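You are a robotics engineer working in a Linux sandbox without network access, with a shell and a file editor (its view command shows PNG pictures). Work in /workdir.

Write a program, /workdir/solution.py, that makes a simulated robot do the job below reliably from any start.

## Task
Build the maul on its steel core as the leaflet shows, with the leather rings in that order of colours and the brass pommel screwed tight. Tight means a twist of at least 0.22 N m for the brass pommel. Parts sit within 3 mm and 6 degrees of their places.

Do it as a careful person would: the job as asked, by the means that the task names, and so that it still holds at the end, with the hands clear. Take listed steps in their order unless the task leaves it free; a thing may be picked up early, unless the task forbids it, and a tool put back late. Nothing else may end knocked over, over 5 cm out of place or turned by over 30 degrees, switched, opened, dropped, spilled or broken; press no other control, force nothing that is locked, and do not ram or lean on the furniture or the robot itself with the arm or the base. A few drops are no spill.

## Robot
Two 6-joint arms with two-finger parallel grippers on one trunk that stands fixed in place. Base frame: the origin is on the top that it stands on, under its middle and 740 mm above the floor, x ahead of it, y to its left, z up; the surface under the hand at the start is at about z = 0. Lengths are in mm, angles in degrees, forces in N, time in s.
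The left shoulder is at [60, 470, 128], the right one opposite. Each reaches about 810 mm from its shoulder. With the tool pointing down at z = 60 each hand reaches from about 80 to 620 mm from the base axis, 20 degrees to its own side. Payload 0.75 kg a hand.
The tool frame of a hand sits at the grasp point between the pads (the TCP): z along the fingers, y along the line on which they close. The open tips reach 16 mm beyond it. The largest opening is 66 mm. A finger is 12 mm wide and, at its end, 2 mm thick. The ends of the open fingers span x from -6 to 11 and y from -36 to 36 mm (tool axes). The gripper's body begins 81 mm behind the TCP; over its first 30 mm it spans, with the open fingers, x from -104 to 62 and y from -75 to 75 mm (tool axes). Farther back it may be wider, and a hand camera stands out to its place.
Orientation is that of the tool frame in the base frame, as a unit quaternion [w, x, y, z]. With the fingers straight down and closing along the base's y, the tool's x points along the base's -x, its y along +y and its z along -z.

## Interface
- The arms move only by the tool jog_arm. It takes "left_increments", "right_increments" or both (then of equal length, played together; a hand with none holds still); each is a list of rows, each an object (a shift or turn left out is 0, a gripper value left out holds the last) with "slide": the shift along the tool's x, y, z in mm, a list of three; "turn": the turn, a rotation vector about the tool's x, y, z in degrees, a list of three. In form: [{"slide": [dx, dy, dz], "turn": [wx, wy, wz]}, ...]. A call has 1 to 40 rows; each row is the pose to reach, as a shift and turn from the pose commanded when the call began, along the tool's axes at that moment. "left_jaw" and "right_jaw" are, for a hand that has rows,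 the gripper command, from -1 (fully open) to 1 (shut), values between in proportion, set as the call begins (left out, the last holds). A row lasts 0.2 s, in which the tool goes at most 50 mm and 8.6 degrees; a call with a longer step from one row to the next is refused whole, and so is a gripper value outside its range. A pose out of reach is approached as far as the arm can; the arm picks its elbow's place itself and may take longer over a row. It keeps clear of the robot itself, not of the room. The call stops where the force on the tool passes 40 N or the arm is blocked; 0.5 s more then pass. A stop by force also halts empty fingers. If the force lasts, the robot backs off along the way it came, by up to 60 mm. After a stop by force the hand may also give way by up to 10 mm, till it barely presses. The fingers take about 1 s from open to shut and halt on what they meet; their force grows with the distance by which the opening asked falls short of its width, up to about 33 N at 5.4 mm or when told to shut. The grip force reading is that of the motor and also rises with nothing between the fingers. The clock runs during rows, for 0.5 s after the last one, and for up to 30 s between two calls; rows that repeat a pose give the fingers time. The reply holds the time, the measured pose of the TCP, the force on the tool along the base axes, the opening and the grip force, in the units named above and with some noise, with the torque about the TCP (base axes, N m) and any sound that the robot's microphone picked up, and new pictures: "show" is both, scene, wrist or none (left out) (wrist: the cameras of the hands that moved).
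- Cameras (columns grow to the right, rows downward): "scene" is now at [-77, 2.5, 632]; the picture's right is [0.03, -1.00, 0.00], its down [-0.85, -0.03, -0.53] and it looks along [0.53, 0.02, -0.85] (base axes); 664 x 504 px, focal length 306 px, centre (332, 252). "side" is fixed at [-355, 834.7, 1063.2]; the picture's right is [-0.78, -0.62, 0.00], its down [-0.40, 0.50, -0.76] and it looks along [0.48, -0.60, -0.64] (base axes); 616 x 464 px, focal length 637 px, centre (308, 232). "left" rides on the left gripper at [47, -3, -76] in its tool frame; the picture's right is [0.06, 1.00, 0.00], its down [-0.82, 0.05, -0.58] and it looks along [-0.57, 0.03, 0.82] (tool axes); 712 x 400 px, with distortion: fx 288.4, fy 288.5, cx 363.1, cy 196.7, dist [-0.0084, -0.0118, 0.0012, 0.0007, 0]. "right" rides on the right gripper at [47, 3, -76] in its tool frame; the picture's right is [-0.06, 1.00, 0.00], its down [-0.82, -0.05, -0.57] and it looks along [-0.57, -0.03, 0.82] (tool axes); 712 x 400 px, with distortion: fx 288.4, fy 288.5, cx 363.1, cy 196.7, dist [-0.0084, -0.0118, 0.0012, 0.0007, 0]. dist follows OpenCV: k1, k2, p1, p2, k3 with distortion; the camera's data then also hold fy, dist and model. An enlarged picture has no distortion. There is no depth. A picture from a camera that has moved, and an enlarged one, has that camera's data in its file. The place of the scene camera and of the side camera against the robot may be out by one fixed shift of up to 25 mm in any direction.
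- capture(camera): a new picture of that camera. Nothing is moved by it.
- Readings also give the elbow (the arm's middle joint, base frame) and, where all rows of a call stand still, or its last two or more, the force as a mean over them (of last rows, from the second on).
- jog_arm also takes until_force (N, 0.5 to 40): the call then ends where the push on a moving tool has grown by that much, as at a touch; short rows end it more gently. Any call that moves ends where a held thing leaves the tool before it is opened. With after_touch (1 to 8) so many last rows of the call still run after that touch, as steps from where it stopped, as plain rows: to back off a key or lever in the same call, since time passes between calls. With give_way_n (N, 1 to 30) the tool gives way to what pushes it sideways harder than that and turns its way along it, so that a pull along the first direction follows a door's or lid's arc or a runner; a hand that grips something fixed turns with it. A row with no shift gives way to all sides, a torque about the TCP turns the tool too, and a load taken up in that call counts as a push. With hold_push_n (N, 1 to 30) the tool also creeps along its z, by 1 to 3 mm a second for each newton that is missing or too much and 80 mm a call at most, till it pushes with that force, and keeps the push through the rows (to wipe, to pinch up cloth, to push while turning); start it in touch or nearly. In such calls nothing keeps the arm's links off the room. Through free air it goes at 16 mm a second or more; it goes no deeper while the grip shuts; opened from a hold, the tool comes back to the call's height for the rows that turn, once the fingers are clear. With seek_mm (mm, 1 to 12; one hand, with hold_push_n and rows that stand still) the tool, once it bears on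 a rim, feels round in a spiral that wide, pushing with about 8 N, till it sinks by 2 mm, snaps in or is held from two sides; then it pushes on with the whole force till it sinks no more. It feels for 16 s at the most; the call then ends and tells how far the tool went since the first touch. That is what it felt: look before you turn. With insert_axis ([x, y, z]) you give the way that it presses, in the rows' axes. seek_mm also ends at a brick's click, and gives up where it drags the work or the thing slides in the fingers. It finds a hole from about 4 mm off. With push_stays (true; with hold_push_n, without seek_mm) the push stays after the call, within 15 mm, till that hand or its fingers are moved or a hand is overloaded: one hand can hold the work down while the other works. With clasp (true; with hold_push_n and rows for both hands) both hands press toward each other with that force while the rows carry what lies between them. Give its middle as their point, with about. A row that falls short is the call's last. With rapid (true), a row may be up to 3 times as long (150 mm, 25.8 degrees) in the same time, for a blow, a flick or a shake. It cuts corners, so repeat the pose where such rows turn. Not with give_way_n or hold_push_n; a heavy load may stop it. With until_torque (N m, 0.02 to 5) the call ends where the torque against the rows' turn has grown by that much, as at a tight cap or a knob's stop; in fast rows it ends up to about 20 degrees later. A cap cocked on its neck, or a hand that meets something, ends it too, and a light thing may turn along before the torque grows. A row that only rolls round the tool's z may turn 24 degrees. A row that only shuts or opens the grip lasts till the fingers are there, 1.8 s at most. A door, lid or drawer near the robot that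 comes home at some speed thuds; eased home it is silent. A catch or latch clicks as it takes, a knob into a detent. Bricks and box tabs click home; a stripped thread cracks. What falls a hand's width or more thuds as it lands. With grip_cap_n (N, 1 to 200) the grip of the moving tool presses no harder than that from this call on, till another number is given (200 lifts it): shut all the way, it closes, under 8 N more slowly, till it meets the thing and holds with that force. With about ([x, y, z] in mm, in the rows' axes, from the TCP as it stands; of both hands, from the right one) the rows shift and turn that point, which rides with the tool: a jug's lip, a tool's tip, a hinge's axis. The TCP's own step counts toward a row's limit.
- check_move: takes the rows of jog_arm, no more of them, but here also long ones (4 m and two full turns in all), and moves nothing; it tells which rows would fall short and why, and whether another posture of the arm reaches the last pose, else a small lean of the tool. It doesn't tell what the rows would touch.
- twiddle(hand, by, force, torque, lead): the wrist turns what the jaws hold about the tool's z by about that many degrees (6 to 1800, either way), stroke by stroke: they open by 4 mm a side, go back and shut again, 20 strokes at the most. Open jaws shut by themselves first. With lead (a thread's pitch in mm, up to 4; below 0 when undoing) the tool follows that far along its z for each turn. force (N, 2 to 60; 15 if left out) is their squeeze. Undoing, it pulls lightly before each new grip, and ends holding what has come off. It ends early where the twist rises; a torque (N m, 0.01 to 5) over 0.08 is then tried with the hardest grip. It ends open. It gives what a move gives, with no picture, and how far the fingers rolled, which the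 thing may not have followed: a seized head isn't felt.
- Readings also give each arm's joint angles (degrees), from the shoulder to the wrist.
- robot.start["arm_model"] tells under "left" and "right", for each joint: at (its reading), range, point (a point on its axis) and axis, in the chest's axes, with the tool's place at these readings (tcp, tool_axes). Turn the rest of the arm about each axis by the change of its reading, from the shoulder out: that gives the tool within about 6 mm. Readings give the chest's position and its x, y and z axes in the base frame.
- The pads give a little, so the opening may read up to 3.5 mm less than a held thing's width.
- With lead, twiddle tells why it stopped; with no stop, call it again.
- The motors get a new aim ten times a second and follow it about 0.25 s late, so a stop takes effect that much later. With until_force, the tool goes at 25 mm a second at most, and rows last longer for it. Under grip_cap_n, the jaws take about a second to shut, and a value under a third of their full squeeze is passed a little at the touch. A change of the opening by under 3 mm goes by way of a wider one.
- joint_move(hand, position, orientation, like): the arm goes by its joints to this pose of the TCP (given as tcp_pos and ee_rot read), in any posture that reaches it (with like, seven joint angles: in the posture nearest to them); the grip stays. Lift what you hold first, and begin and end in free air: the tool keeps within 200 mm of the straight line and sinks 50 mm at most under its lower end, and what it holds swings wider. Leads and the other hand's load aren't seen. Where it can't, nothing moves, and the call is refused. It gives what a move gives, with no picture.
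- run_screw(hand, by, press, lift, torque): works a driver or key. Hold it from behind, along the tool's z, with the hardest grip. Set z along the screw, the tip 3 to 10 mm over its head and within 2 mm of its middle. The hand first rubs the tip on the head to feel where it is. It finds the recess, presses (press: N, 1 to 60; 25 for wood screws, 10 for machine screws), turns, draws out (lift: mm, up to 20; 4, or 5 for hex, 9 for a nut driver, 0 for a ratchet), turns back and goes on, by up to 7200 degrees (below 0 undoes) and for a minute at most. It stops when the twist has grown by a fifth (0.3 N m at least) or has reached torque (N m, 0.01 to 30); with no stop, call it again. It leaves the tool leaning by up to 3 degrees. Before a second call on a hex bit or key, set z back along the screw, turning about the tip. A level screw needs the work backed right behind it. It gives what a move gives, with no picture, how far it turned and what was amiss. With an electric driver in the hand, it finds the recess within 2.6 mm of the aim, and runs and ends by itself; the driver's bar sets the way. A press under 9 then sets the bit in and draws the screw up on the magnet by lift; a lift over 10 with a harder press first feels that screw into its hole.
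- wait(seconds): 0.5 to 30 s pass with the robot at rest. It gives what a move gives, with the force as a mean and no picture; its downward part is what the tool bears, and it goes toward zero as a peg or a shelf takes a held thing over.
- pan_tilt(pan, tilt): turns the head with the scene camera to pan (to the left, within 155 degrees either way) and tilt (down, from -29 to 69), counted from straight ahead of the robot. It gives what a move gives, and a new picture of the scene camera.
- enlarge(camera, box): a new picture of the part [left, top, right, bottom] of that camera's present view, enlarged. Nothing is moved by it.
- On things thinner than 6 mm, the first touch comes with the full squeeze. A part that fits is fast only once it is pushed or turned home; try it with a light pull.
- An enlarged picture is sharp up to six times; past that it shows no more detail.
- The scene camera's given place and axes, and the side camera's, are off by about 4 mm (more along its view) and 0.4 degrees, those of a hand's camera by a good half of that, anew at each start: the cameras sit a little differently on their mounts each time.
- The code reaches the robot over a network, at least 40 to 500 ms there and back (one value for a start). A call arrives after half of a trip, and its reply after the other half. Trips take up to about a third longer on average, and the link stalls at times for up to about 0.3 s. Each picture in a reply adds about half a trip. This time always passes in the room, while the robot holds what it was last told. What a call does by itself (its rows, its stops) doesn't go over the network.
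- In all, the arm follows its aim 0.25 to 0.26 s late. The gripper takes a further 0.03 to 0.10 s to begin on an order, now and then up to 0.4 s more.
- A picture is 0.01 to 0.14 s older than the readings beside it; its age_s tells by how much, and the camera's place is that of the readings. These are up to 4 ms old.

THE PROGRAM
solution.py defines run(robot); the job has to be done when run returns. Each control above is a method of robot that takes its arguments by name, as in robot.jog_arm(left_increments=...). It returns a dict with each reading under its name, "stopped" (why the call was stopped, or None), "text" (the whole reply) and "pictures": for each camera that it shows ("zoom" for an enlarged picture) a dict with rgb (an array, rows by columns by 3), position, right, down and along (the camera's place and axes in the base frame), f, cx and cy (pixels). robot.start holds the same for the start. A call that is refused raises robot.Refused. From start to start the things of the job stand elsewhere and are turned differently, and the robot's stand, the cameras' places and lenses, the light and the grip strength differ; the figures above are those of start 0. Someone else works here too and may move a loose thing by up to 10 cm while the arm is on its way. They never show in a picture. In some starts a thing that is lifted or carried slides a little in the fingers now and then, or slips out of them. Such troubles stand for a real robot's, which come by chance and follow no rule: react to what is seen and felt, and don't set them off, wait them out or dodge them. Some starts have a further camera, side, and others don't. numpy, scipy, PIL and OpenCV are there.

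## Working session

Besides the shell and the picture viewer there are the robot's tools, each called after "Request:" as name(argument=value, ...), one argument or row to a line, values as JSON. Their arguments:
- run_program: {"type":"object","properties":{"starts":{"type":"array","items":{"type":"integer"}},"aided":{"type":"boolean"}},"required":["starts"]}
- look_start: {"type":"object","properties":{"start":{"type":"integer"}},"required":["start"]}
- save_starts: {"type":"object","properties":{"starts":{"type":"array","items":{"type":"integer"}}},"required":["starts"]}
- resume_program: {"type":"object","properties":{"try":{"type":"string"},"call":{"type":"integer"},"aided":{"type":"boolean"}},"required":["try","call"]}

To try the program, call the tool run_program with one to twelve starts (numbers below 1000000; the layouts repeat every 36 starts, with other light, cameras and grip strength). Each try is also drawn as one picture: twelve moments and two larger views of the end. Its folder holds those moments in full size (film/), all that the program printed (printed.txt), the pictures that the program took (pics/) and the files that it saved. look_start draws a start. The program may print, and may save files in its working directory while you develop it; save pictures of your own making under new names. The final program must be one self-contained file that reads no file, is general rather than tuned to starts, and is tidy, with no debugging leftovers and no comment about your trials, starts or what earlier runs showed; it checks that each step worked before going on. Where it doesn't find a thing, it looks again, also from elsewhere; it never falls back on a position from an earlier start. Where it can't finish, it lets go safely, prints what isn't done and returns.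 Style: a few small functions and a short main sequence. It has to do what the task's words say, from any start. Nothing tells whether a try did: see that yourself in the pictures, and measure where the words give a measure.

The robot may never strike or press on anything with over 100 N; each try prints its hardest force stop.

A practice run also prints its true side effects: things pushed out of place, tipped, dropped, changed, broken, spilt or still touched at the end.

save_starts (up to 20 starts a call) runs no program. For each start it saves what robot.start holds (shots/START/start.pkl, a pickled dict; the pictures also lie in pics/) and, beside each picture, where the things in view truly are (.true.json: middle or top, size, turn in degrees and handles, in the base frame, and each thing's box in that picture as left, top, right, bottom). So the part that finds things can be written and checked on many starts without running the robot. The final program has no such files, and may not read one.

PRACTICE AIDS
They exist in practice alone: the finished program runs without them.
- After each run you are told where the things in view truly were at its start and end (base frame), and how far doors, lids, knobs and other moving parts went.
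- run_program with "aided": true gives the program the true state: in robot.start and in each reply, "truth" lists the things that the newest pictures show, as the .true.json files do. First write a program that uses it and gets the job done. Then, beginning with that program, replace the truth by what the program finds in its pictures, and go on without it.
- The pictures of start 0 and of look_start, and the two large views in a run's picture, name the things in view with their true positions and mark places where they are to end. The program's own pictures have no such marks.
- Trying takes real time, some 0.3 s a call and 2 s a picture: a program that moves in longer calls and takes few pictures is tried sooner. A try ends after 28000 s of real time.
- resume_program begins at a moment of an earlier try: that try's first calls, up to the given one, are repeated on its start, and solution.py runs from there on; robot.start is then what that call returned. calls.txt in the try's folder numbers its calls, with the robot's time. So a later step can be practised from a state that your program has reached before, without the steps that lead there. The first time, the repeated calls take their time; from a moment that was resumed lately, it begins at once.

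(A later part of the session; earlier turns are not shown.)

```bash
cd /workdir && cat runs/024_start3/log.txt
```

```text
travel   [-4.7 -0.6  0.4] [-2.1 -0.5  1.6] [-2.1 -0.5  1.3] [-2.1 -0.7  1.1] [-1.7 -0.8  0.6] [0.17, -0.37, 0.96, -0.23, -1.32, -0.06]
slide    [  4.   -0.9 -17.8] [  3.5  -0.9 -17.9] [  3.6  -0.7 -17.9] [  3.4  -0.6 -17.6] [  2.8  -0.5 -16.8] [0.11, -1.75, 0.28, -0.13, -0.83, -0.33]
down8    [  4.2  -0.7 -17.9] [  4.   -0.8 -17.7] [  3.8  -0.7 -17.5] [  3.4  -0.6 -17.3] [  3.2  -0.7 -16.9] [0.1, -1.98, 0.66, -0.05, -1.06, -0.41]
down8    [  3.7  -1.1 -18.1] [  3.4  -1.  -18. ] [  3.3  -0.9 -17.8] [  3.2  -0.7 -17.8] [  2.6  -0.7 -17.1] [0.09, -1.75, 0.22, -0.02, -0.75, -0.44]
down4    [  3.5  -0.6 -15.3] [  3.3  -0.6 -16.5] [  3.2  -0.6 -16.4] [  3.1  -0.6 -16.2] [  2.5  -0.6 -15.7] [0.07, -1.81, 0.59, 0.04, -1.04, -0.51]
down4    [  3.2  -0.5 -16. ] [  3.1  -0.4 -16. ] [  2.9  -0.4 -15.8] [  2.8  -0.3 -15.7] [  2.4  -0.6 -15.3] [0.09, -1.65, 0.33, -0.04, -0.75, -0.37]
down2    [  3.1  -0.6 -13.4] [  3.   -0.6 -13.5] [  2.9  -0.6 -13.5] [  2.8  -0.6 -13.4] [  2.4  -0.7 -13.1] [0.09, -1.59, 0.61, -0.02, -0.87, -0.35]
down2    [  2.7  -0.6 -14.2] [  2.5  -0.6 -14.3] [  2.4  -0.6 -14.2] [  2.3  -0.6 -14.2] [  1.8  -0.4 -13.8] [0.04, -1.49, 0.35, 0.03, -0.8, -0.47]
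down1    [  1.8  -0.4 -12.7] [  1.7  -0.4 -12.6] [  1.7  -0.5 -12.6] [  1.6  -0.4 -12.5] [  1.5  -0.4 -12.2] [0.02, -1.39, 0.45, 0.11, -0.9, -0.53]
down1    [  1.5  -0.6 -11.8] [  1.4  -0.6 -11.9] [  1.3  -0.7 -11.9] [  1.2  -0.6 -11.9] [  1.   -0.6 -11.7] [0.08, -1.2, 0.21, -0.02, -0.75, -0.48]
down1    [  1.3  -0.7 -10.5] [  1.2  -0.6 -10.6] [  1.   -0.6 -10.6] [  1.1  -0.5 -10.8] [  0.9  -0.3 -10.7] [0.06, -1.14, 0.28, -0.04, -0.79, -0.43]
down8    [  1.6  -0.5 -11.5] [  1.4  -0.6 -11.6] [  1.3  -0.6 -11.6] [  1.2  -0.6 -11.5] [  1.   -0.6 -11.3] [0.07, -1.24, 0.36, 0.05, -0.85, -0.36]
rad3     [-1.2 -0.4 -8.4] [-1.1 -0.3 -8. ] [-1.2 -0.4 -7.8] [-1.1 -0.3 -7.5] [-0.9 -0.4 -6.5] [0.04, -0.54, 0.03, 0.05, -0.72, -0.36]
rad3     [-2.9 -0.1 -0.5] [-2.8 -0.1 -0.4] [-2.7 -0.2 -0.3] [-2.6 -0.2 -0.2] [-2.1  0.   0. ] [-0.01, 0.1, 0.03, 0.05, -0.66, -0.44]
rad1     [-3.  0.  0.] [-2.9 -0.   0.1] [-2.8 -0.1  0.2] [-2.7 -0.1  0.3] [-2.2 -0.4  0.3] [0.05, 0.19, -0.09, 0.0, -0.54, -0.35]
rad1     [-2.8 -0.3  0.8] [-2.5 -0.3  1. ] [-2.5 -0.3  1. ] [-2.4 -0.4  1.1] [-2.2 -0.4  0.8] [0.1, 0.16, 0.05, -0.13, -0.66, -0.27]
rad-1    [-1.1 -0.5  0.8] [-1.  -0.4  0.6] [-1.  -0.4  0.5] [-0.9 -0.4  0.4] [-0.6 -0.6  0.2] [0.1, -0.28, 0.67, -0.07, -0.91, -0.41]
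rad-1    [ 0.4 -0.6  0. ] [ 0.4 -0.7 -0.3] [ 0.2 -0.7 -0.6] [ 0.1 -0.7 -0.9] [ 0.  -0.7 -1.6] [0.11, -0.54, 0.79, -0.07, -0.98, -0.31]
rad-1    [ 0.6 -0.7 -3.3] [ 0.5 -0.7 -3.6] [ 0.4 -0.7 -3.8] [ 0.6 -1.  -4.1] [ 0.5 -1.1 -4.5] [0.15, -0.87, 0.89, -0.07, -1.15, -0.31]
rad-3    [ 2.4 -0.9 -9.3] [ 2.2 -0.8 -9.7] [ 2.1 -0.8 -9.7] [ 2.  -0.8 -9.8] [  1.8  -1.1 -10. ] [0.15, -1.4, 0.82, -0.05, -1.05, -0.35]
lat3     [ 1.6 -1.9 -9.7] [ 1.6 -1.9 -9.7] [ 1.5 -1.9 -9.6] [ 1.4 -1.8 -9.5] [ 1.4 -1.6 -9.3] [0.26, -1.26, 0.7, -0.23, -1.01, -0.02]
lat3     [ 1.3 -1.7 -9.4] [ 1.2 -1.7 -9.4] [ 1.3 -1.6 -9.4] [ 1.2 -1.6 -9.4] [ 1.1 -1.5 -9.3] [0.21, -1.23, 0.68, -0.13, -1.06, -0.16]
lat1     [ 1.  -2.  -9.1] [ 1.  -1.9 -9. ] [ 1.  -1.8 -8.8] [ 0.9 -1.8 -8.7] [ 1.2 -1.4 -8.5] [0.21, -1.12, 0.61, -0.14, -0.92, -0.04]
lat1     [ 1.  -1.8 -8.4] [ 1.  -1.8 -8.2] [ 1.  -1.7 -8.2] [ 1.  -1.7 -8.1] [ 0.9 -1.5 -7.9] [0.24, -1.02, 0.53, -0.22, -0.86, 0.01]
lat-1    [ 0.9 -0.5 -7.9] [ 0.9 -0.5 -7.8] [ 0.9 -0.5 -7.8] [ 0.8 -0.3 -7.7] [ 0.5 -0.2 -7.7] [0.08, -0.92, 0.41, -0.13, -0.83, -0.15]
lat-1    [ 0.5  0.2 -7.7] [ 0.6  0.  -7.6] [ 0.5 -0.1 -7.7] [ 0.5 -0.2 -7.7] [ 0.4 -0.4 -7.7] [0.07, -0.81, 0.21, -0.08, -0.62, -0.26]
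lat-1    [ 0.4  0.5 -7.7] [ 0.4  0.5 -7.6] [ 0.3  0.6 -7.3] [ 0.4  0.5 -7.2] [ 0.3  0.3 -6.9] [-0.01, -0.9, 0.53, -0.01, -0.94, -0.38]
lat-3    [ 0.7  0.9 -6.8] [ 0.6  0.6 -6.8] [ 0.6  0.5 -6.9] [ 0.6  0.4 -6.9] [ 0.4  0.2 -7. ] [-0.05, -0.8, 0.31, 0.12, -0.67, -0.52]
up4      [-0.3  0.3 -8.3] [-0.2  0.3 -7.8] [-0.3  0.1 -7.6] [-0.3  0.1 -7.4] [-0.  -0.4 -6.8] [0.05, -0.69, 0.17, 0.03, -0.66, -0.32]
up4      [-1.1  0.1 -7.8] [-0.8 -0.2 -6.8] [-0.7 -0.3 -6.4] [-0.5 -0.4 -6.2] [-0.4 -0.7 -5.4] [0.12, -0.54, 0.17, -0.1, -0.71, -0.23]
up4      [-1.3 -0.7 -6.2] [-1.2 -0.7 -5.7] [-1.2 -0.7 -5.3] [-0.7 -0.8 -4.1] [-0.6 -0.6 -3.2] [0.11, -0.27, 0.03, -0.15, -0.45, -0.09]
up4      [-1.3 -0.8 -4.2] [-1.7 -0.6 -3.7] [-1.6 -0.6 -3.4] [-1.5 -0.6 -3.2] [-1.1 -0.6 -2.7] [0.09, -0.15, -0.04, -0.08, -0.5, -0.09]
travel   [  4.5  -2.1 -10.8] [  3.8  -1.9 -11.3] [  3.6  -1.9 -11.2] [  3.4  -1.8 -11.2] [  3.   -1.6 -11. ] [0.3, -1.45, 0.3, -0.25, -0.71, -0.11]
slide    [ 4.2 -1.9 -9.3] [ 3.9 -1.9 -9.4] [ 3.8 -1.8 -9.4] [ 3.4 -2.2 -9.7] [ 3.  -2.1 -9.4] [0.48, -1.58, 0.77, -0.5, -1.14, 0.24]
down8    [ 3.7 -2.  -9.4] [  3.1  -2.1 -10.5] [  3.   -2.  -10.4] [  2.9  -2.  -10.4] [  2.6  -2.1 -10.2] [0.42, -1.56, 0.63, -0.38, -1.1, 0.15]
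down8    [ 3.4 -1.9 -8.6] [ 3.2 -1.9 -8.7] [ 3.1 -1.8 -8.7] [ 2.9 -1.8 -8.7] [ 2.4 -1.6 -8.5] [0.33, -1.43, 0.73, -0.29, -1.12, 0.04]
down4    [ 2.8 -1.4 -8. ] [ 2.7 -1.5 -8.1] [ 2.5 -1.5 -8.1] [ 2.4 -1.5 -8.1] [ 2.  -1.5 -7.8] [0.35, -1.37, 0.77, -0.34, -1.22, 0.24]
down4    [ 2.2 -1.7 -6.7] [ 1.9 -1.7 -7.7] [ 1.7 -1.7 -7.8] [ 1.6 -1.6 -7.8] [ 1.2 -1.4 -7.7] [0.29, -1.16, 0.5, -0.26, -1.05, 0.08]
down2    [ 1.6 -0.5 -6.3] [ 1.5 -0.4 -6.5] [ 1.3 -0.4 -6.6] [ 1.2 -0.3 -6.6] [ 1.  -0.4 -6.6] [0.19, -1.08, 0.58, -0.29, -1.11, 0.12]
down2    [ 1.4 -0.5 -4.5] [ 1.3 -0.4 -4.6] [ 1.1 -0.4 -4.7] [ 1.  -0.3 -4.8] [ 0.8 -0.3 -4.9] [0.15, -0.94, 0.67, -0.24, -1.13, 0.03]
down1    [ 1.  -0.3 -3.9] [ 0.9 -0.3 -4.1] [ 0.8 -0.5 -4.1] [ 0.7 -0.5 -4.2] [ 0.4 -0.4 -4.3] [0.16, -0.88, 0.71, -0.22, -1.23, 0.09]
down1    [ 0.4 -0.4 -3.3] [ 0.4 -0.3 -3.3] [ 0.4 -0.3 -3.3] [ 0.4 -0.1 -3.5] [ 0.3 -0.3 -3.5] [0.15, -0.79, 0.71, -0.21, -1.23, 0.06]
down1    [ 0.8 -0.4 -2.3] [ 0.6 -0.4 -2.5] [ 0.5 -0.5 -2.6] [ 0.5 -0.6 -2.7] [ 0.1 -0.6 -2.8] [0.2, -0.69, 0.68, -0.27, -1.19, 0.08]
down8    [ 1. -1. -0.] [ 0.9 -0.9 -0.2] [ 0.8 -0.9 -0.5] [ 0.4 -0.8 -0.9] [ 0.2 -0.7 -1.3] [0.17, -0.65, 0.89, -0.13, -1.32, -0.08]
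rad3     [-2.7 -0.6 -1.3] [-2.6 -0.7 -1.1] [-2.3 -0.7 -0.9] [-2.2 -0.7 -0.8] [-1.8 -0.9 -0.3] [0.22, -0.16, 0.42, -0.22, -1.15, 0.19]
rad3     [-3.2 -0.7  1. ] [-2.9 -0.7  1.2] [-2.8 -0.7  1.4] [-2.5 -0.5  1.3] [-2.2 -0.5  1.5] [0.2, 0.15, 0.23, -0.34, -0.88, 0.22]
rad1     [-3.1 -0.4  1.6] [-3.  -0.4  1.7] [-2.9 -0.6  2. ] [-2.8 -0.6  2.1] [-2.5 -0.5  2.3] [0.21, 0.2, 0.32, -0.33, -1.02, 0.2]
rad1     [-3.  -0.4  2. ] [-2.8 -0.4  2.2] [-2.6 -0.4  2.1] [-2.5 -0.3  2.2] [-2.1 -0.3  2.5] [0.18, 0.19, 0.34, -0.32, -0.92, 0.09]
rad-1    [-1.  -0.4  2.5] [-1.  -0.4  2.4] [-1.1 -0.3  2.2] [-1.1 -0.3  2.1] [-1.3 -0.5  1.9] [0.21, -0.03, 0.53, -0.34, -1.0, 0.23]
rad-1    [-0.3 -0.5  1.8] [-0.3 -0.5  1.7] [-0.3 -0.5  1.6] [-0.3 -0.5  1.5] [-0.2 -0.6  1.2] [0.2, -0.28, 0.74, -0.27, -1.05, 0.09]
rad-1    [ 0.6 -0.7  0.9] [ 0.6 -0.5  0.6] [ 0.5 -0.5  0.3] [ 0.4 -0.6  0.1] [ 0.2 -1.1 -0.6] [0.27, -0.53, 0.81, -0.3, -1.17, 0.25]
rad-3    [ 1.4 -1.1 -4.4] [ 1.2 -1.  -4.7] [ 1.1 -1.1 -4.8] [ 1.  -1.  -4.9] [ 0.9 -1.  -5.2] [0.26, -1.01, 0.72, -0.29, -1.2, 0.22]
lat3     [ 0.7 -1.1 -5. ] [ 0.6 -1.1 -5.1] [ 0.5 -1.  -5.1] [ 0.4 -1.  -5.2] [ 0.3 -0.9 -5.2] [0.31, -0.8, 0.41, -0.46, -0.95, 0.45]
lat3     [-0.1 -1.  -5.3] [-0.1 -0.9 -5.2] [-0.  -0.8 -5.1] [-0.  -0.8 -5. ] [-0.1 -0.6 -4.8] [0.26, -0.66, 0.26, -0.44, -0.81, 0.39]
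lat1     [-0.3 -0.9 -4.6] [-0.2 -0.8 -4.4] [-0.2 -0.7 -4.3] [-0.2 -0.7 -4.1] [-0.3 -0.6 -3.6] [0.27, -0.64, 0.47, -0.45, -1.07, 0.4]
lat1     [-0.4 -1.  -3.6] [-0.3 -1.  -3.5] [-0.3 -1.  -3.4] [-0.3 -1.  -3.4] [-0.4 -0.8 -3.2] [0.28, -0.56, 0.42, -0.42, -1.01, 0.34]
lat-1    [-0.4  0.1 -3.2] [-0.4  0.1 -3.1] [-0.5 -0.  -3.1] [-0.5 -0.  -3.1] [-0.4 -0.  -2.9] [0.16, -0.57, 0.49, -0.35, -1.06, 0.19]
lat-1    [-0.4  0.9 -2.9] [-0.4  0.9 -2.8] [-0.5  0.9 -2.8] [-0.4  0.8 -2.8] [-0.4  0.5 -2.6] [0.07, -0.5, 0.44, -0.3, -0.95, 0.1]
lat-1    [-0.3  0.6 -2.5] [-0.4  0.5 -2.4] [-0.4  0.5 -2.4] [-0.4  0.4 -2.4] [-0.4  0.3 -2.3] [0.05, -0.48, 0.47, -0.16, -0.98, 0.04]
lat-3    [-0.4 -0.1 -2.5] [-0.4 -0.4 -2.5] [-0.5 -0.5 -2.4] [-0.5 -0.5 -2.4] [-0.4 -0.3 -2.1] [0.17, -0.5, 0.53, -0.27, -1.06, 0.07]
up4      [-1.7 -0.3 -6.4] [-1.4 -0.3 -5.1] [-1.3 -0.4 -4.7] [-1.4 -0.4 -4.2] [-1.  -0.4 -3.3] [0.19, -0.46, 0.28, -0.35, -0.96, 0.23]
up4      [-1.2 -0.3 -5.1] [-1.  -0.4 -3.4] [-0.9 -0.4 -3. ] [-0.8 -0.6 -2.9] [-0.6 -0.7 -2.5] [0.24, -0.4, 0.29, -0.38, -0.83, 0.29]
up4      [-1.3 -0.8 -4.8] [-1.2 -0.8 -4.4] [-1.1 -0.8 -3.9] [-1.  -0.8 -3.6] [-0.8 -0.8 -2.9] [0.29, -0.36, 0.17, -0.46, -0.76, 0.46]
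up4      [-1.2 -0.7 -4.3] [-1.1 -0.7 -3.9] [-1.4 -0.7 -3.7] [-1.3 -0.7 -3.4] [-0.9 -0.9 -2.6] [0.28, -0.34, 0.21, -0.41, -0.82, 0.55]
```

```bash
cd /workdir && ls && wc -l src/*.py dev/*.py && cat src/10_base.py src/20_shapes.py
```

```text
dev
pics
runs
shots
solution.py
src
start0
tmp
   80 src/10_base.py
  111 src/20_shapes.py
  114 src/30_view.py
   26 src/40_arm.py
  213 src/42_hand.py
  187 src/60_work.py
   15 dev/a1.py
    2 dev/a2.py
    9 dev/a3.py
   27 dev/aid.py
   25 dev/dv.py
   45 dev/e1.py
   26 dev/e2.py
   47 dev/e3.py
   85 dev/e4.py
   62 dev/e5.py
   18 dev/e6.py
    4 dev/ed.py
   20 dev/fake.py
   33 dev/geom.py
   19 dev/kin0.py
   52 dev/lib0.py
   15 dev/mont.py
   41 dev/prof.py
    6 dev/show.py
   10 dev/show2.py
   39 dev/t1.py
   20 dev/t2.py
   20 dev/t3.py
   71 dev/vis0.py
 1442 total
"""Builds the stacked leather maul on its steel core.

The head camera reads the leaflet and finds the parts. A hand takes each part,
centres it over the core with two cameras and slides it down. The pommel is
screwed on in strokes round the core. Lengths are in mm, angles in degrees.
"""
import itertools
from dataclasses import dataclass, replace

import cv2
import numpy as np
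from scipy.optimize import linear_sum_assignment
from scipy.spatial.transform import Rotation

norm, inv = np.linalg.norm, np.linalg.inv
UP = np.array([0.0, 0.0, 1.0])


class Setback(Exception):
    """A step did not work out."""


# ---------------------------------------------------------------- geometry

def unit(v):
    return v / (norm(v, axis=-1, keepdims=True) + 1e-12)


def frame(place=(0, 0, 0), turn=(0, 0, 0)):
    """4 x 4 poses from places and rotation vectors."""
    place, turn = np.broadcast_arrays(np.asarray(place, float), np.asarray(turn, float))
    pose = np.tile(np.eye(4), place.shape[:-1] + (1, 1))
    turns = Rotation.from_rotvec(np.radians(turn).reshape(-1, 3))
    pose[..., :3, :3] = turns.as_matrix().reshape(turn.shape + (3,))
    pose[..., :3, 3] = place
    return pose


def spin(axis, angle):
    return frame(turn=np.multiply.outer(angle, np.eye(3)["xyz".index(axis)]))


def at(pose):
    return pose[..., :3, 3]


def axis_of(pose):
    return pose[..., :3, 2]


def turn_of(pose):
    return Rotation.from_matrix(pose[..., :3, :3]).as_rotvec(degrees=True)


def carry(pose, points):
    """Points given in the pose's axes, in base axes."""
    return points @ np.swapaxes(pose[..., :3, :3], -1, -2) + at(pose)[..., None, :]


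def nudge(pose, shift=(0, 0, 0), turn=(0, 0, 0)):
    """The pose turned about its own origin and shifted, both in base axes."""
    return frame(at(pose) + shift, turn) @ frame(-at(pose)) @ pose


def between(start, goal, shares):
    return nudge(start, np.outer(shares, at(goal) - at(start)), np.outer(shares, turn_of(goal @ inv(start))))


def swing(a, b):
    """The shortest turn from direction a to direction b."""
    normal = np.cross(a, b)
    return unit(normal) * np.degrees(np.arctan2(norm(normal), a @ b))


def tilt_between(a, b):
    return norm(swing(axis_of(a), axis_of(b)))


def bearing(v):
    return np.degrees(np.arctan2(v[..., 1], v[..., 0]))


# ------------------------------------------------------------------ shapes

class Turned:
    """A round part: its profile as (radius, height) from below, and its bore."""

    def __init__(self, name, profile, bores=(0, 0), either_way=False):
        self.name, self.bores, self.either_way = name, bores, either_way
        self.profile = np.array(profile, float)
        self.radius, self.half = self.profile.max(axis=0)
        sides = np.diff(self.profile, axis=0)
        self.normals = np.vstack([(0, -1), unit(sides[:, ::-1] * (1, -1)), (0, 1)])

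    def edges(self, eye, count):
        """Points and directions of the edges seen from eye, in the part's axes."""
        angle = (np.arange(count) + 0.5) * 2 * np.pi / count
        out = np.c_[np.cos(angle), np.sin(angle), 0 * angle]
        along = out[:, [1, 0, 2]] * (-1, 1, 0)
        corners = np.vstack([self.profile[:1], self.profile])
        level = (self.normals * (corners - (0, eye[2]))).sum(axis=1)
        facing = np.outer(self.normals[:, 0], out @ eye) > level[:, None]
        found, size = [], max(self.radius, 10)
        for i, (r, z) in enumerate(self.profile):
            sharp = self.normals[i] @ self.normals[i + 1] < 0.92
            seen = facing[i] | facing[i + 1] if sharp else facing[i] ^ facing[i + 1]
            seen &= np.diff(np.arange(count + 1) * r // size) > 0
            if i or self.bores[0]:
                found.append((r * out[seen] + z * UP, along[seen]))
        for end in (0, -1):
            if self.bores[end] and facing[end, 0]:
                found.append((self.bores[end] * out[::2] + self.profile[end, 1] * UP, along[::2]))
        for i, (low, high) in enumerate(zip(self.profile, self.profile[1:]), 1):
            cosine = level[i] / (self.normals[i, 0] * norm(eye[:2]) + 1e-9)
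            steps = round(norm(high - low) * count / (5 * size))
            if abs(cosine) < 1 and steps:
                for a in np.arctan2(eye[1], eye[0]) + np.arccos(cosine) * np.array([-1, 1]):
                    plane = np.array([(np.cos(a), np.sin(a), 0), UP])
                    found.append(line(low @ plane, high @ plane, steps))
        return [np.vstack(column) for column in zip(*found)]

    def distance(self, points):
        beside = np.hypot(points[..., 0], points[..., 1]) - self.radius
        beyond = np.maximum(points[..., 2] - self.half, self.profile[0, 1] - points[..., 2])
        return np.where((beside > 0) & (beyond > 0), np.hypot(beside, beyond), np.maximum(beside, beyond))


class Wire:
    """A thing known by its straight edges, given as chains of corners."""

    def __init__(self, name, *chains, box=None):
        self.name, self.box = name, box
        self.lines = [pair for chain in chains for pair in itertools.pairwise(np.array(chain, float))]

    def edges(self, eye, count):
        return [np.vstack(column) for column in zip(*(line(a, b, count // 2) for a, b in self.lines))]

    def distance(self, points):
        return np.maximum(self.box[0] - points, points - self.box[1]).max(axis=-1)


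class Pile:
    """Round shapes on one axis, each given with its height and with how densely its edges count."""

    def __init__(self, *layers):
        self.layers = layers

    def edges(self, eye, count):
        found = [(*shape.edges(eye - z * UP, count * density), z) for shape, z, density in self.layers]
        return np.vstack([points + z * UP for points, _, z in found]), np.vstack([ways for _, ways, _ in found])


def line(a, b, count):
    share = (np.arange(count)[:, None] + 0.5) / count
    return a + share * (b - a), np.tile(unit(b - a), (count, 1))


@dataclass(eq=False)
class Thing:
    shape: object
    pose: np.ndarray
    score: float = 0.0
    colour: np.ndarray = None
    doubt: np.ndarray = None


HEAD = Turned("head", [(25, -35), (27, -33), (27, 33), (25, 35)], (5.7, 5.7), True)
GUARD = Turned("brass guard", [(22, -7), (22, 1), (16.5, 7)], (6, 6))
RING = Turned("leather ring", [(16.5, -8.5), (16.5, 8.5)], (6, 6), True)
FERRULE = Turned("ferrule", [(17, -5), (17, 5)], (6, 6), True)
POMMEL = Turned("brass pommel", [(16.2, -11.2), (18.1, -9.1), (18.1, 3), (16, 7.1), (7.4, 11.2)], (4.5, 0))
FINGER_EDGES = [(12, 44.5, -4), (7, 39.3, 16)], [(7, 33.2, 16), (-2, 33.2, 16), (-10, 35.7, -4)]
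FINGERS = Wire("fingertips", *(np.multiply(chain, (1, side, 1)) for chain in FINGER_EDGES for side in (-1, 1)))
BOARD = Wire("board", [(-110, -300, 0), (110, -300, 0), (110, 300, 0), (-110, 300, 0), (-110, -300, 0)],
             box=np.array([(-110, -300, -12), (110, 300, 0)]))
LEAFLET = Wire("leaflet", [(-210, 0, 0), (210, 0, 0), (210, 297, 0), (-210, 297, 0), (-210, 0, 0)],
               box=np.array([(-210, -20, -150), (210, 297, 0)]))
HAND_BOXES = [Wire("hand", box=np.array(box)) for box in ([(-40, -77, -240), (64, 77, -70)],
                                                          [(-112, -24, -145), (0, 24, -85)],
                                                          [(-15, -45, -70), (20, 45, 16)])]
BOARD_TOP, SEAT, TIP_HEIGHT = 12, 23, 231


def core_end(length):
    """So much of the core's upper end."""
    profile = [(r, z) for r, z in ((5, -17.8), (3.9, -13.8), (3.9, -2.3), (3, 0)) if z > 1 - length]
    return Turned("core", [(profile[0][0], -length)] + profile)


def column(place, radius, top):
    return Thing(Turned("column", [(radius, -top), (radius, 0)]), frame((place[0], place[1], top)))
```

```bash
cd /workdir && cat src/30_view.py src/40_arm.py
```

```text
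# ------------------------------------------------------------------ seeing

class View:
    """A picture, the pose of its camera and its colour gradients."""

    def __init__(self, rgb, pose, focal, centre):
        self.rgb, self.pose, self.focal, self.centre = rgb, pose, focal, np.asarray(centre)
        self.size = np.array(rgb.shape[1::-1])
        tone = cv2.GaussianBlur(rgb.astype(np.float32), (0, 0), 0.9)
        self.slopes = [cv2.Sobel(tone, -1, *way) / 8 for way in ((1, 0), (0, 1))]
        self.light = cv2.blur(tone, (5, 5)) + 40

    def shrunk(self, factor):
        rgb = cv2.resize(self.rgb, None, fx=factor, fy=factor, interpolation=cv2.INTER_AREA)
        return View(rgb, self.pose, self.focal * factor, self.centre * factor)

    def depth(self, points):
        return (points - at(self.pose)) @ axis_of(self.pose)

    def pixels(self, points):
        local = (points - at(self.pose)) @ self.pose[:3, :3]
        return self.centre - 0.5 + self.focal * local[..., :2] / np.maximum(local[..., 2:], 1)

    def colours(self, points):
        return sample(self.rgb, self.pixels(points))

    def outline(self, thing, count=60):
        """The thing's edge points in this picture, their pixels and their normals there."""
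        points, ways = thing.shape.edges(carry(inv(thing.pose), at(self.pose))[0], count)
        points, ahead = carry(thing.pose, points), carry(thing.pose, points + 0.1 * ways)
        pixels = self.pixels(points)
        normals = unit(self.pixels(ahead) - pixels)[:, ::-1] * (-1, 1)
        return points, pixels, normals

    def contrast(self, pixels, normals, light):
        """From 0 to 1, how clear an edge crosses each pixel square to its normal."""
        du, dv = (sample(slope, pixels) / light for slope in self.slopes)
        nu, nv = normals[..., :1].astype(np.float32), normals[..., 1:].astype(np.float32)
        excess = np.maximum(norm(du * nu + dv * nv, axis=-1) - 1.5 * norm(du * nv - dv * nu, axis=-1), 0)
        return excess / (excess + 0.015)


def sample(image, pixels):
    grid = pixels.astype(np.float32).reshape(len(pixels), -1, 2)
    return cv2.remap(image, grid, None, cv2.INTER_LINEAR).reshape(*pixels.shape[:-1], -1)


def search(view, guesses, reach, grain):
    """Each guess slid across the picture to its best match, best first.

    reach is how far it may slide and grain the size of a step, both in mm.
    """
    depth = view.depth(at(guesses[0].pose))
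    view = view.shrunk(min(1, depth / view.focal / grain))
    span = int(reach * view.focal / depth) + 1
    grid = np.dstack(np.meshgrid(*map(np.arange, view.size)))
    angles = np.arange(12) * np.pi / 12
    maps = np.array([np.pad(view.contrast(grid, np.array([np.cos(a), np.sin(a)]), 2 * view.light), 2 * span + 1) for a in angles])
    windows = np.lib.stride_tricks.sliding_window_view(maps, (2 * span + 1,) * 2, axis=(1, 2))
    found = []
    for guess in guesses:
        _, pixels, normals = view.outline(guess, 32)
        u, v = np.clip(np.round(pixels) + span + 1, 0, view.size + 2 * span + 1).astype(int).T
        scores = windows[np.round(bearing(normals) / 15).astype(int) % 12, v, u].mean(axis=0)
        _, score, _, best = cv2.minMaxLoc(scores)
        shift = view.pose[:3, :2] @ (np.array(best) - span) * view.depth(at(guess.pose)) / view.focal
        found.append(replace(guess, pose=nudge(guess.pose, shift), score=score))
    return sorted(found, key=lambda thing: -thing.score)


def edge_offsets(view, thing, reach):
    """For each edge point: its pixel's rates with the pose, the offset to the nearest edge, and a weight."""
    points, pixels, normals = view.outline(thing)
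    steps = np.linspace(-reach, reach, 25)
    light = np.maximum(sample(view.light, pixels[:, None]), 40)
    contrast = view.contrast(pixels[:, None] + steps[:, None] * normals[:, None], normals[:, None], light)
    peaks = contrast[:, 1:-1] * (contrast[:, 1:-1] >= np.maximum(contrast[:, 2:], contrast[:, :-2]))
    peaks *= np.exp(-0.7 * (steps[1:-1] / reach) ** 2)
    offsets = steps[1 + peaks.argmax(axis=1)]
    moves = [*np.eye(3), *(np.radians(np.cross(a, points - at(thing.pose))) for a in np.eye(3))]
    rates = np.array([((view.pixels(points + 0.01 * m) - pixels) * normals).sum(axis=1) * 100 for m in moves]).T
    inside = ((pixels > 0) & (pixels < view.size)).all(axis=1)
    return rates[inside], offsets[inside], peaks.max(axis=1)[inside]


def fit(views, thing, slack=(20, 20, 20, 20, 20, 20), reaches=(8, 6, 4, 3, 2, 2)):
    """The thing moved until its outline lies on the edges in all views.

    slack is the doubt in its given place (mm) and turn (degrees), along the base axes.
    """
    stiffness, total = 3 / np.square(slack), np.zeros(6)
    for reach in reaches:
        rates, offsets, weights = map(np.concatenate, zip(*(edge_offsets(v, thing, reach) for v in views)))
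        step = np.zeros(6)
        for spread in reach / np.array([1.5, 2, 3]):
            trust = weights / (1 + ((offsets - rates @ step) / spread) ** 2) ** 2
            doubt = inv(rates.T * trust @ rates + np.diag(stiffness))
            step = doubt @ (rates.T * trust @ offsets - stiffness * total)
        total += step
        score = weights[abs(offsets - rates @ step) < 1.2].sum() / max(len(weights), 40)
        thing = replace(thing, pose=nudge(thing.pose, step[:3], step[3:]), score=score, doubt=3 * doubt)
    return thing


def best(things):
    return max(things, key=lambda thing: thing.score)


def at_depths(view, thing, shifts):
    """Copies of the thing, moved along the line of sight."""
    sight = unit(at(thing.pose) - at(view.pose))
    return [replace(thing, pose=nudge(thing.pose, sight * shift)) for shift in shifts]


# -------------------------------------------------------------------- arms

UPPER_ARM, FOREARM, WRIST_TO_TCP, ELBOW_KINK = 305.9, 300.0, 199.75, 11.23


def arm_pose(shoulder, joints):
    """The tool's pose at these joint angles."""
    q = np.moveaxis(joints, -1, 0)
    return (frame(shoulder) @ spin("z", q[0]) @ spin("y", q[1] + ELBOW_KINK) @ frame(UPPER_ARM * UP)
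            @ spin("y", q[2] - ELBOW_KINK) @ frame(FOREARM * UP)
            @ spin("z", q[3]) @ spin("y", q[4]) @ spin("z", q[5]) @ frame(WRIST_TO_TCP * UP))


def arm_joints(shoulder, pose):
    """The joint angles for this tool pose, elbow up; beyond its reach the arm is straight."""
    wrist = at(pose) - WRIST_TO_TCP * axis_of(pose) - shoulder
    cosine = ((wrist ** 2).sum(axis=-1) - UPPER_ARM ** 2 - FOREARM ** 2) / (2 * UPPER_ARM * FOREARM)
    bend = np.arccos(np.clip(cosine, -1, 1))
    lean = (np.arctan2(norm(wrist[..., :2], axis=-1), wrist[..., 2])
            - np.arctan2(FOREARM * np.sin(bend), UPPER_ARM + FOREARM * np.cos(bend)))
    rest = inv(spin("z", bearing(wrist)) @ spin("y", np.degrees(lean + bend))) @ pose
    return np.stack([bearing(wrist), np.degrees(lean) - ELBOW_KINK, np.degrees(bend) + ELBOW_KINK,
                     bearing(axis_of(rest)), np.degrees(np.arccos(np.clip(rest[..., 2, 2], -1, 1))),
                     bearing(rest[..., 2, :2] * (-1, 1))], axis=-1)
```

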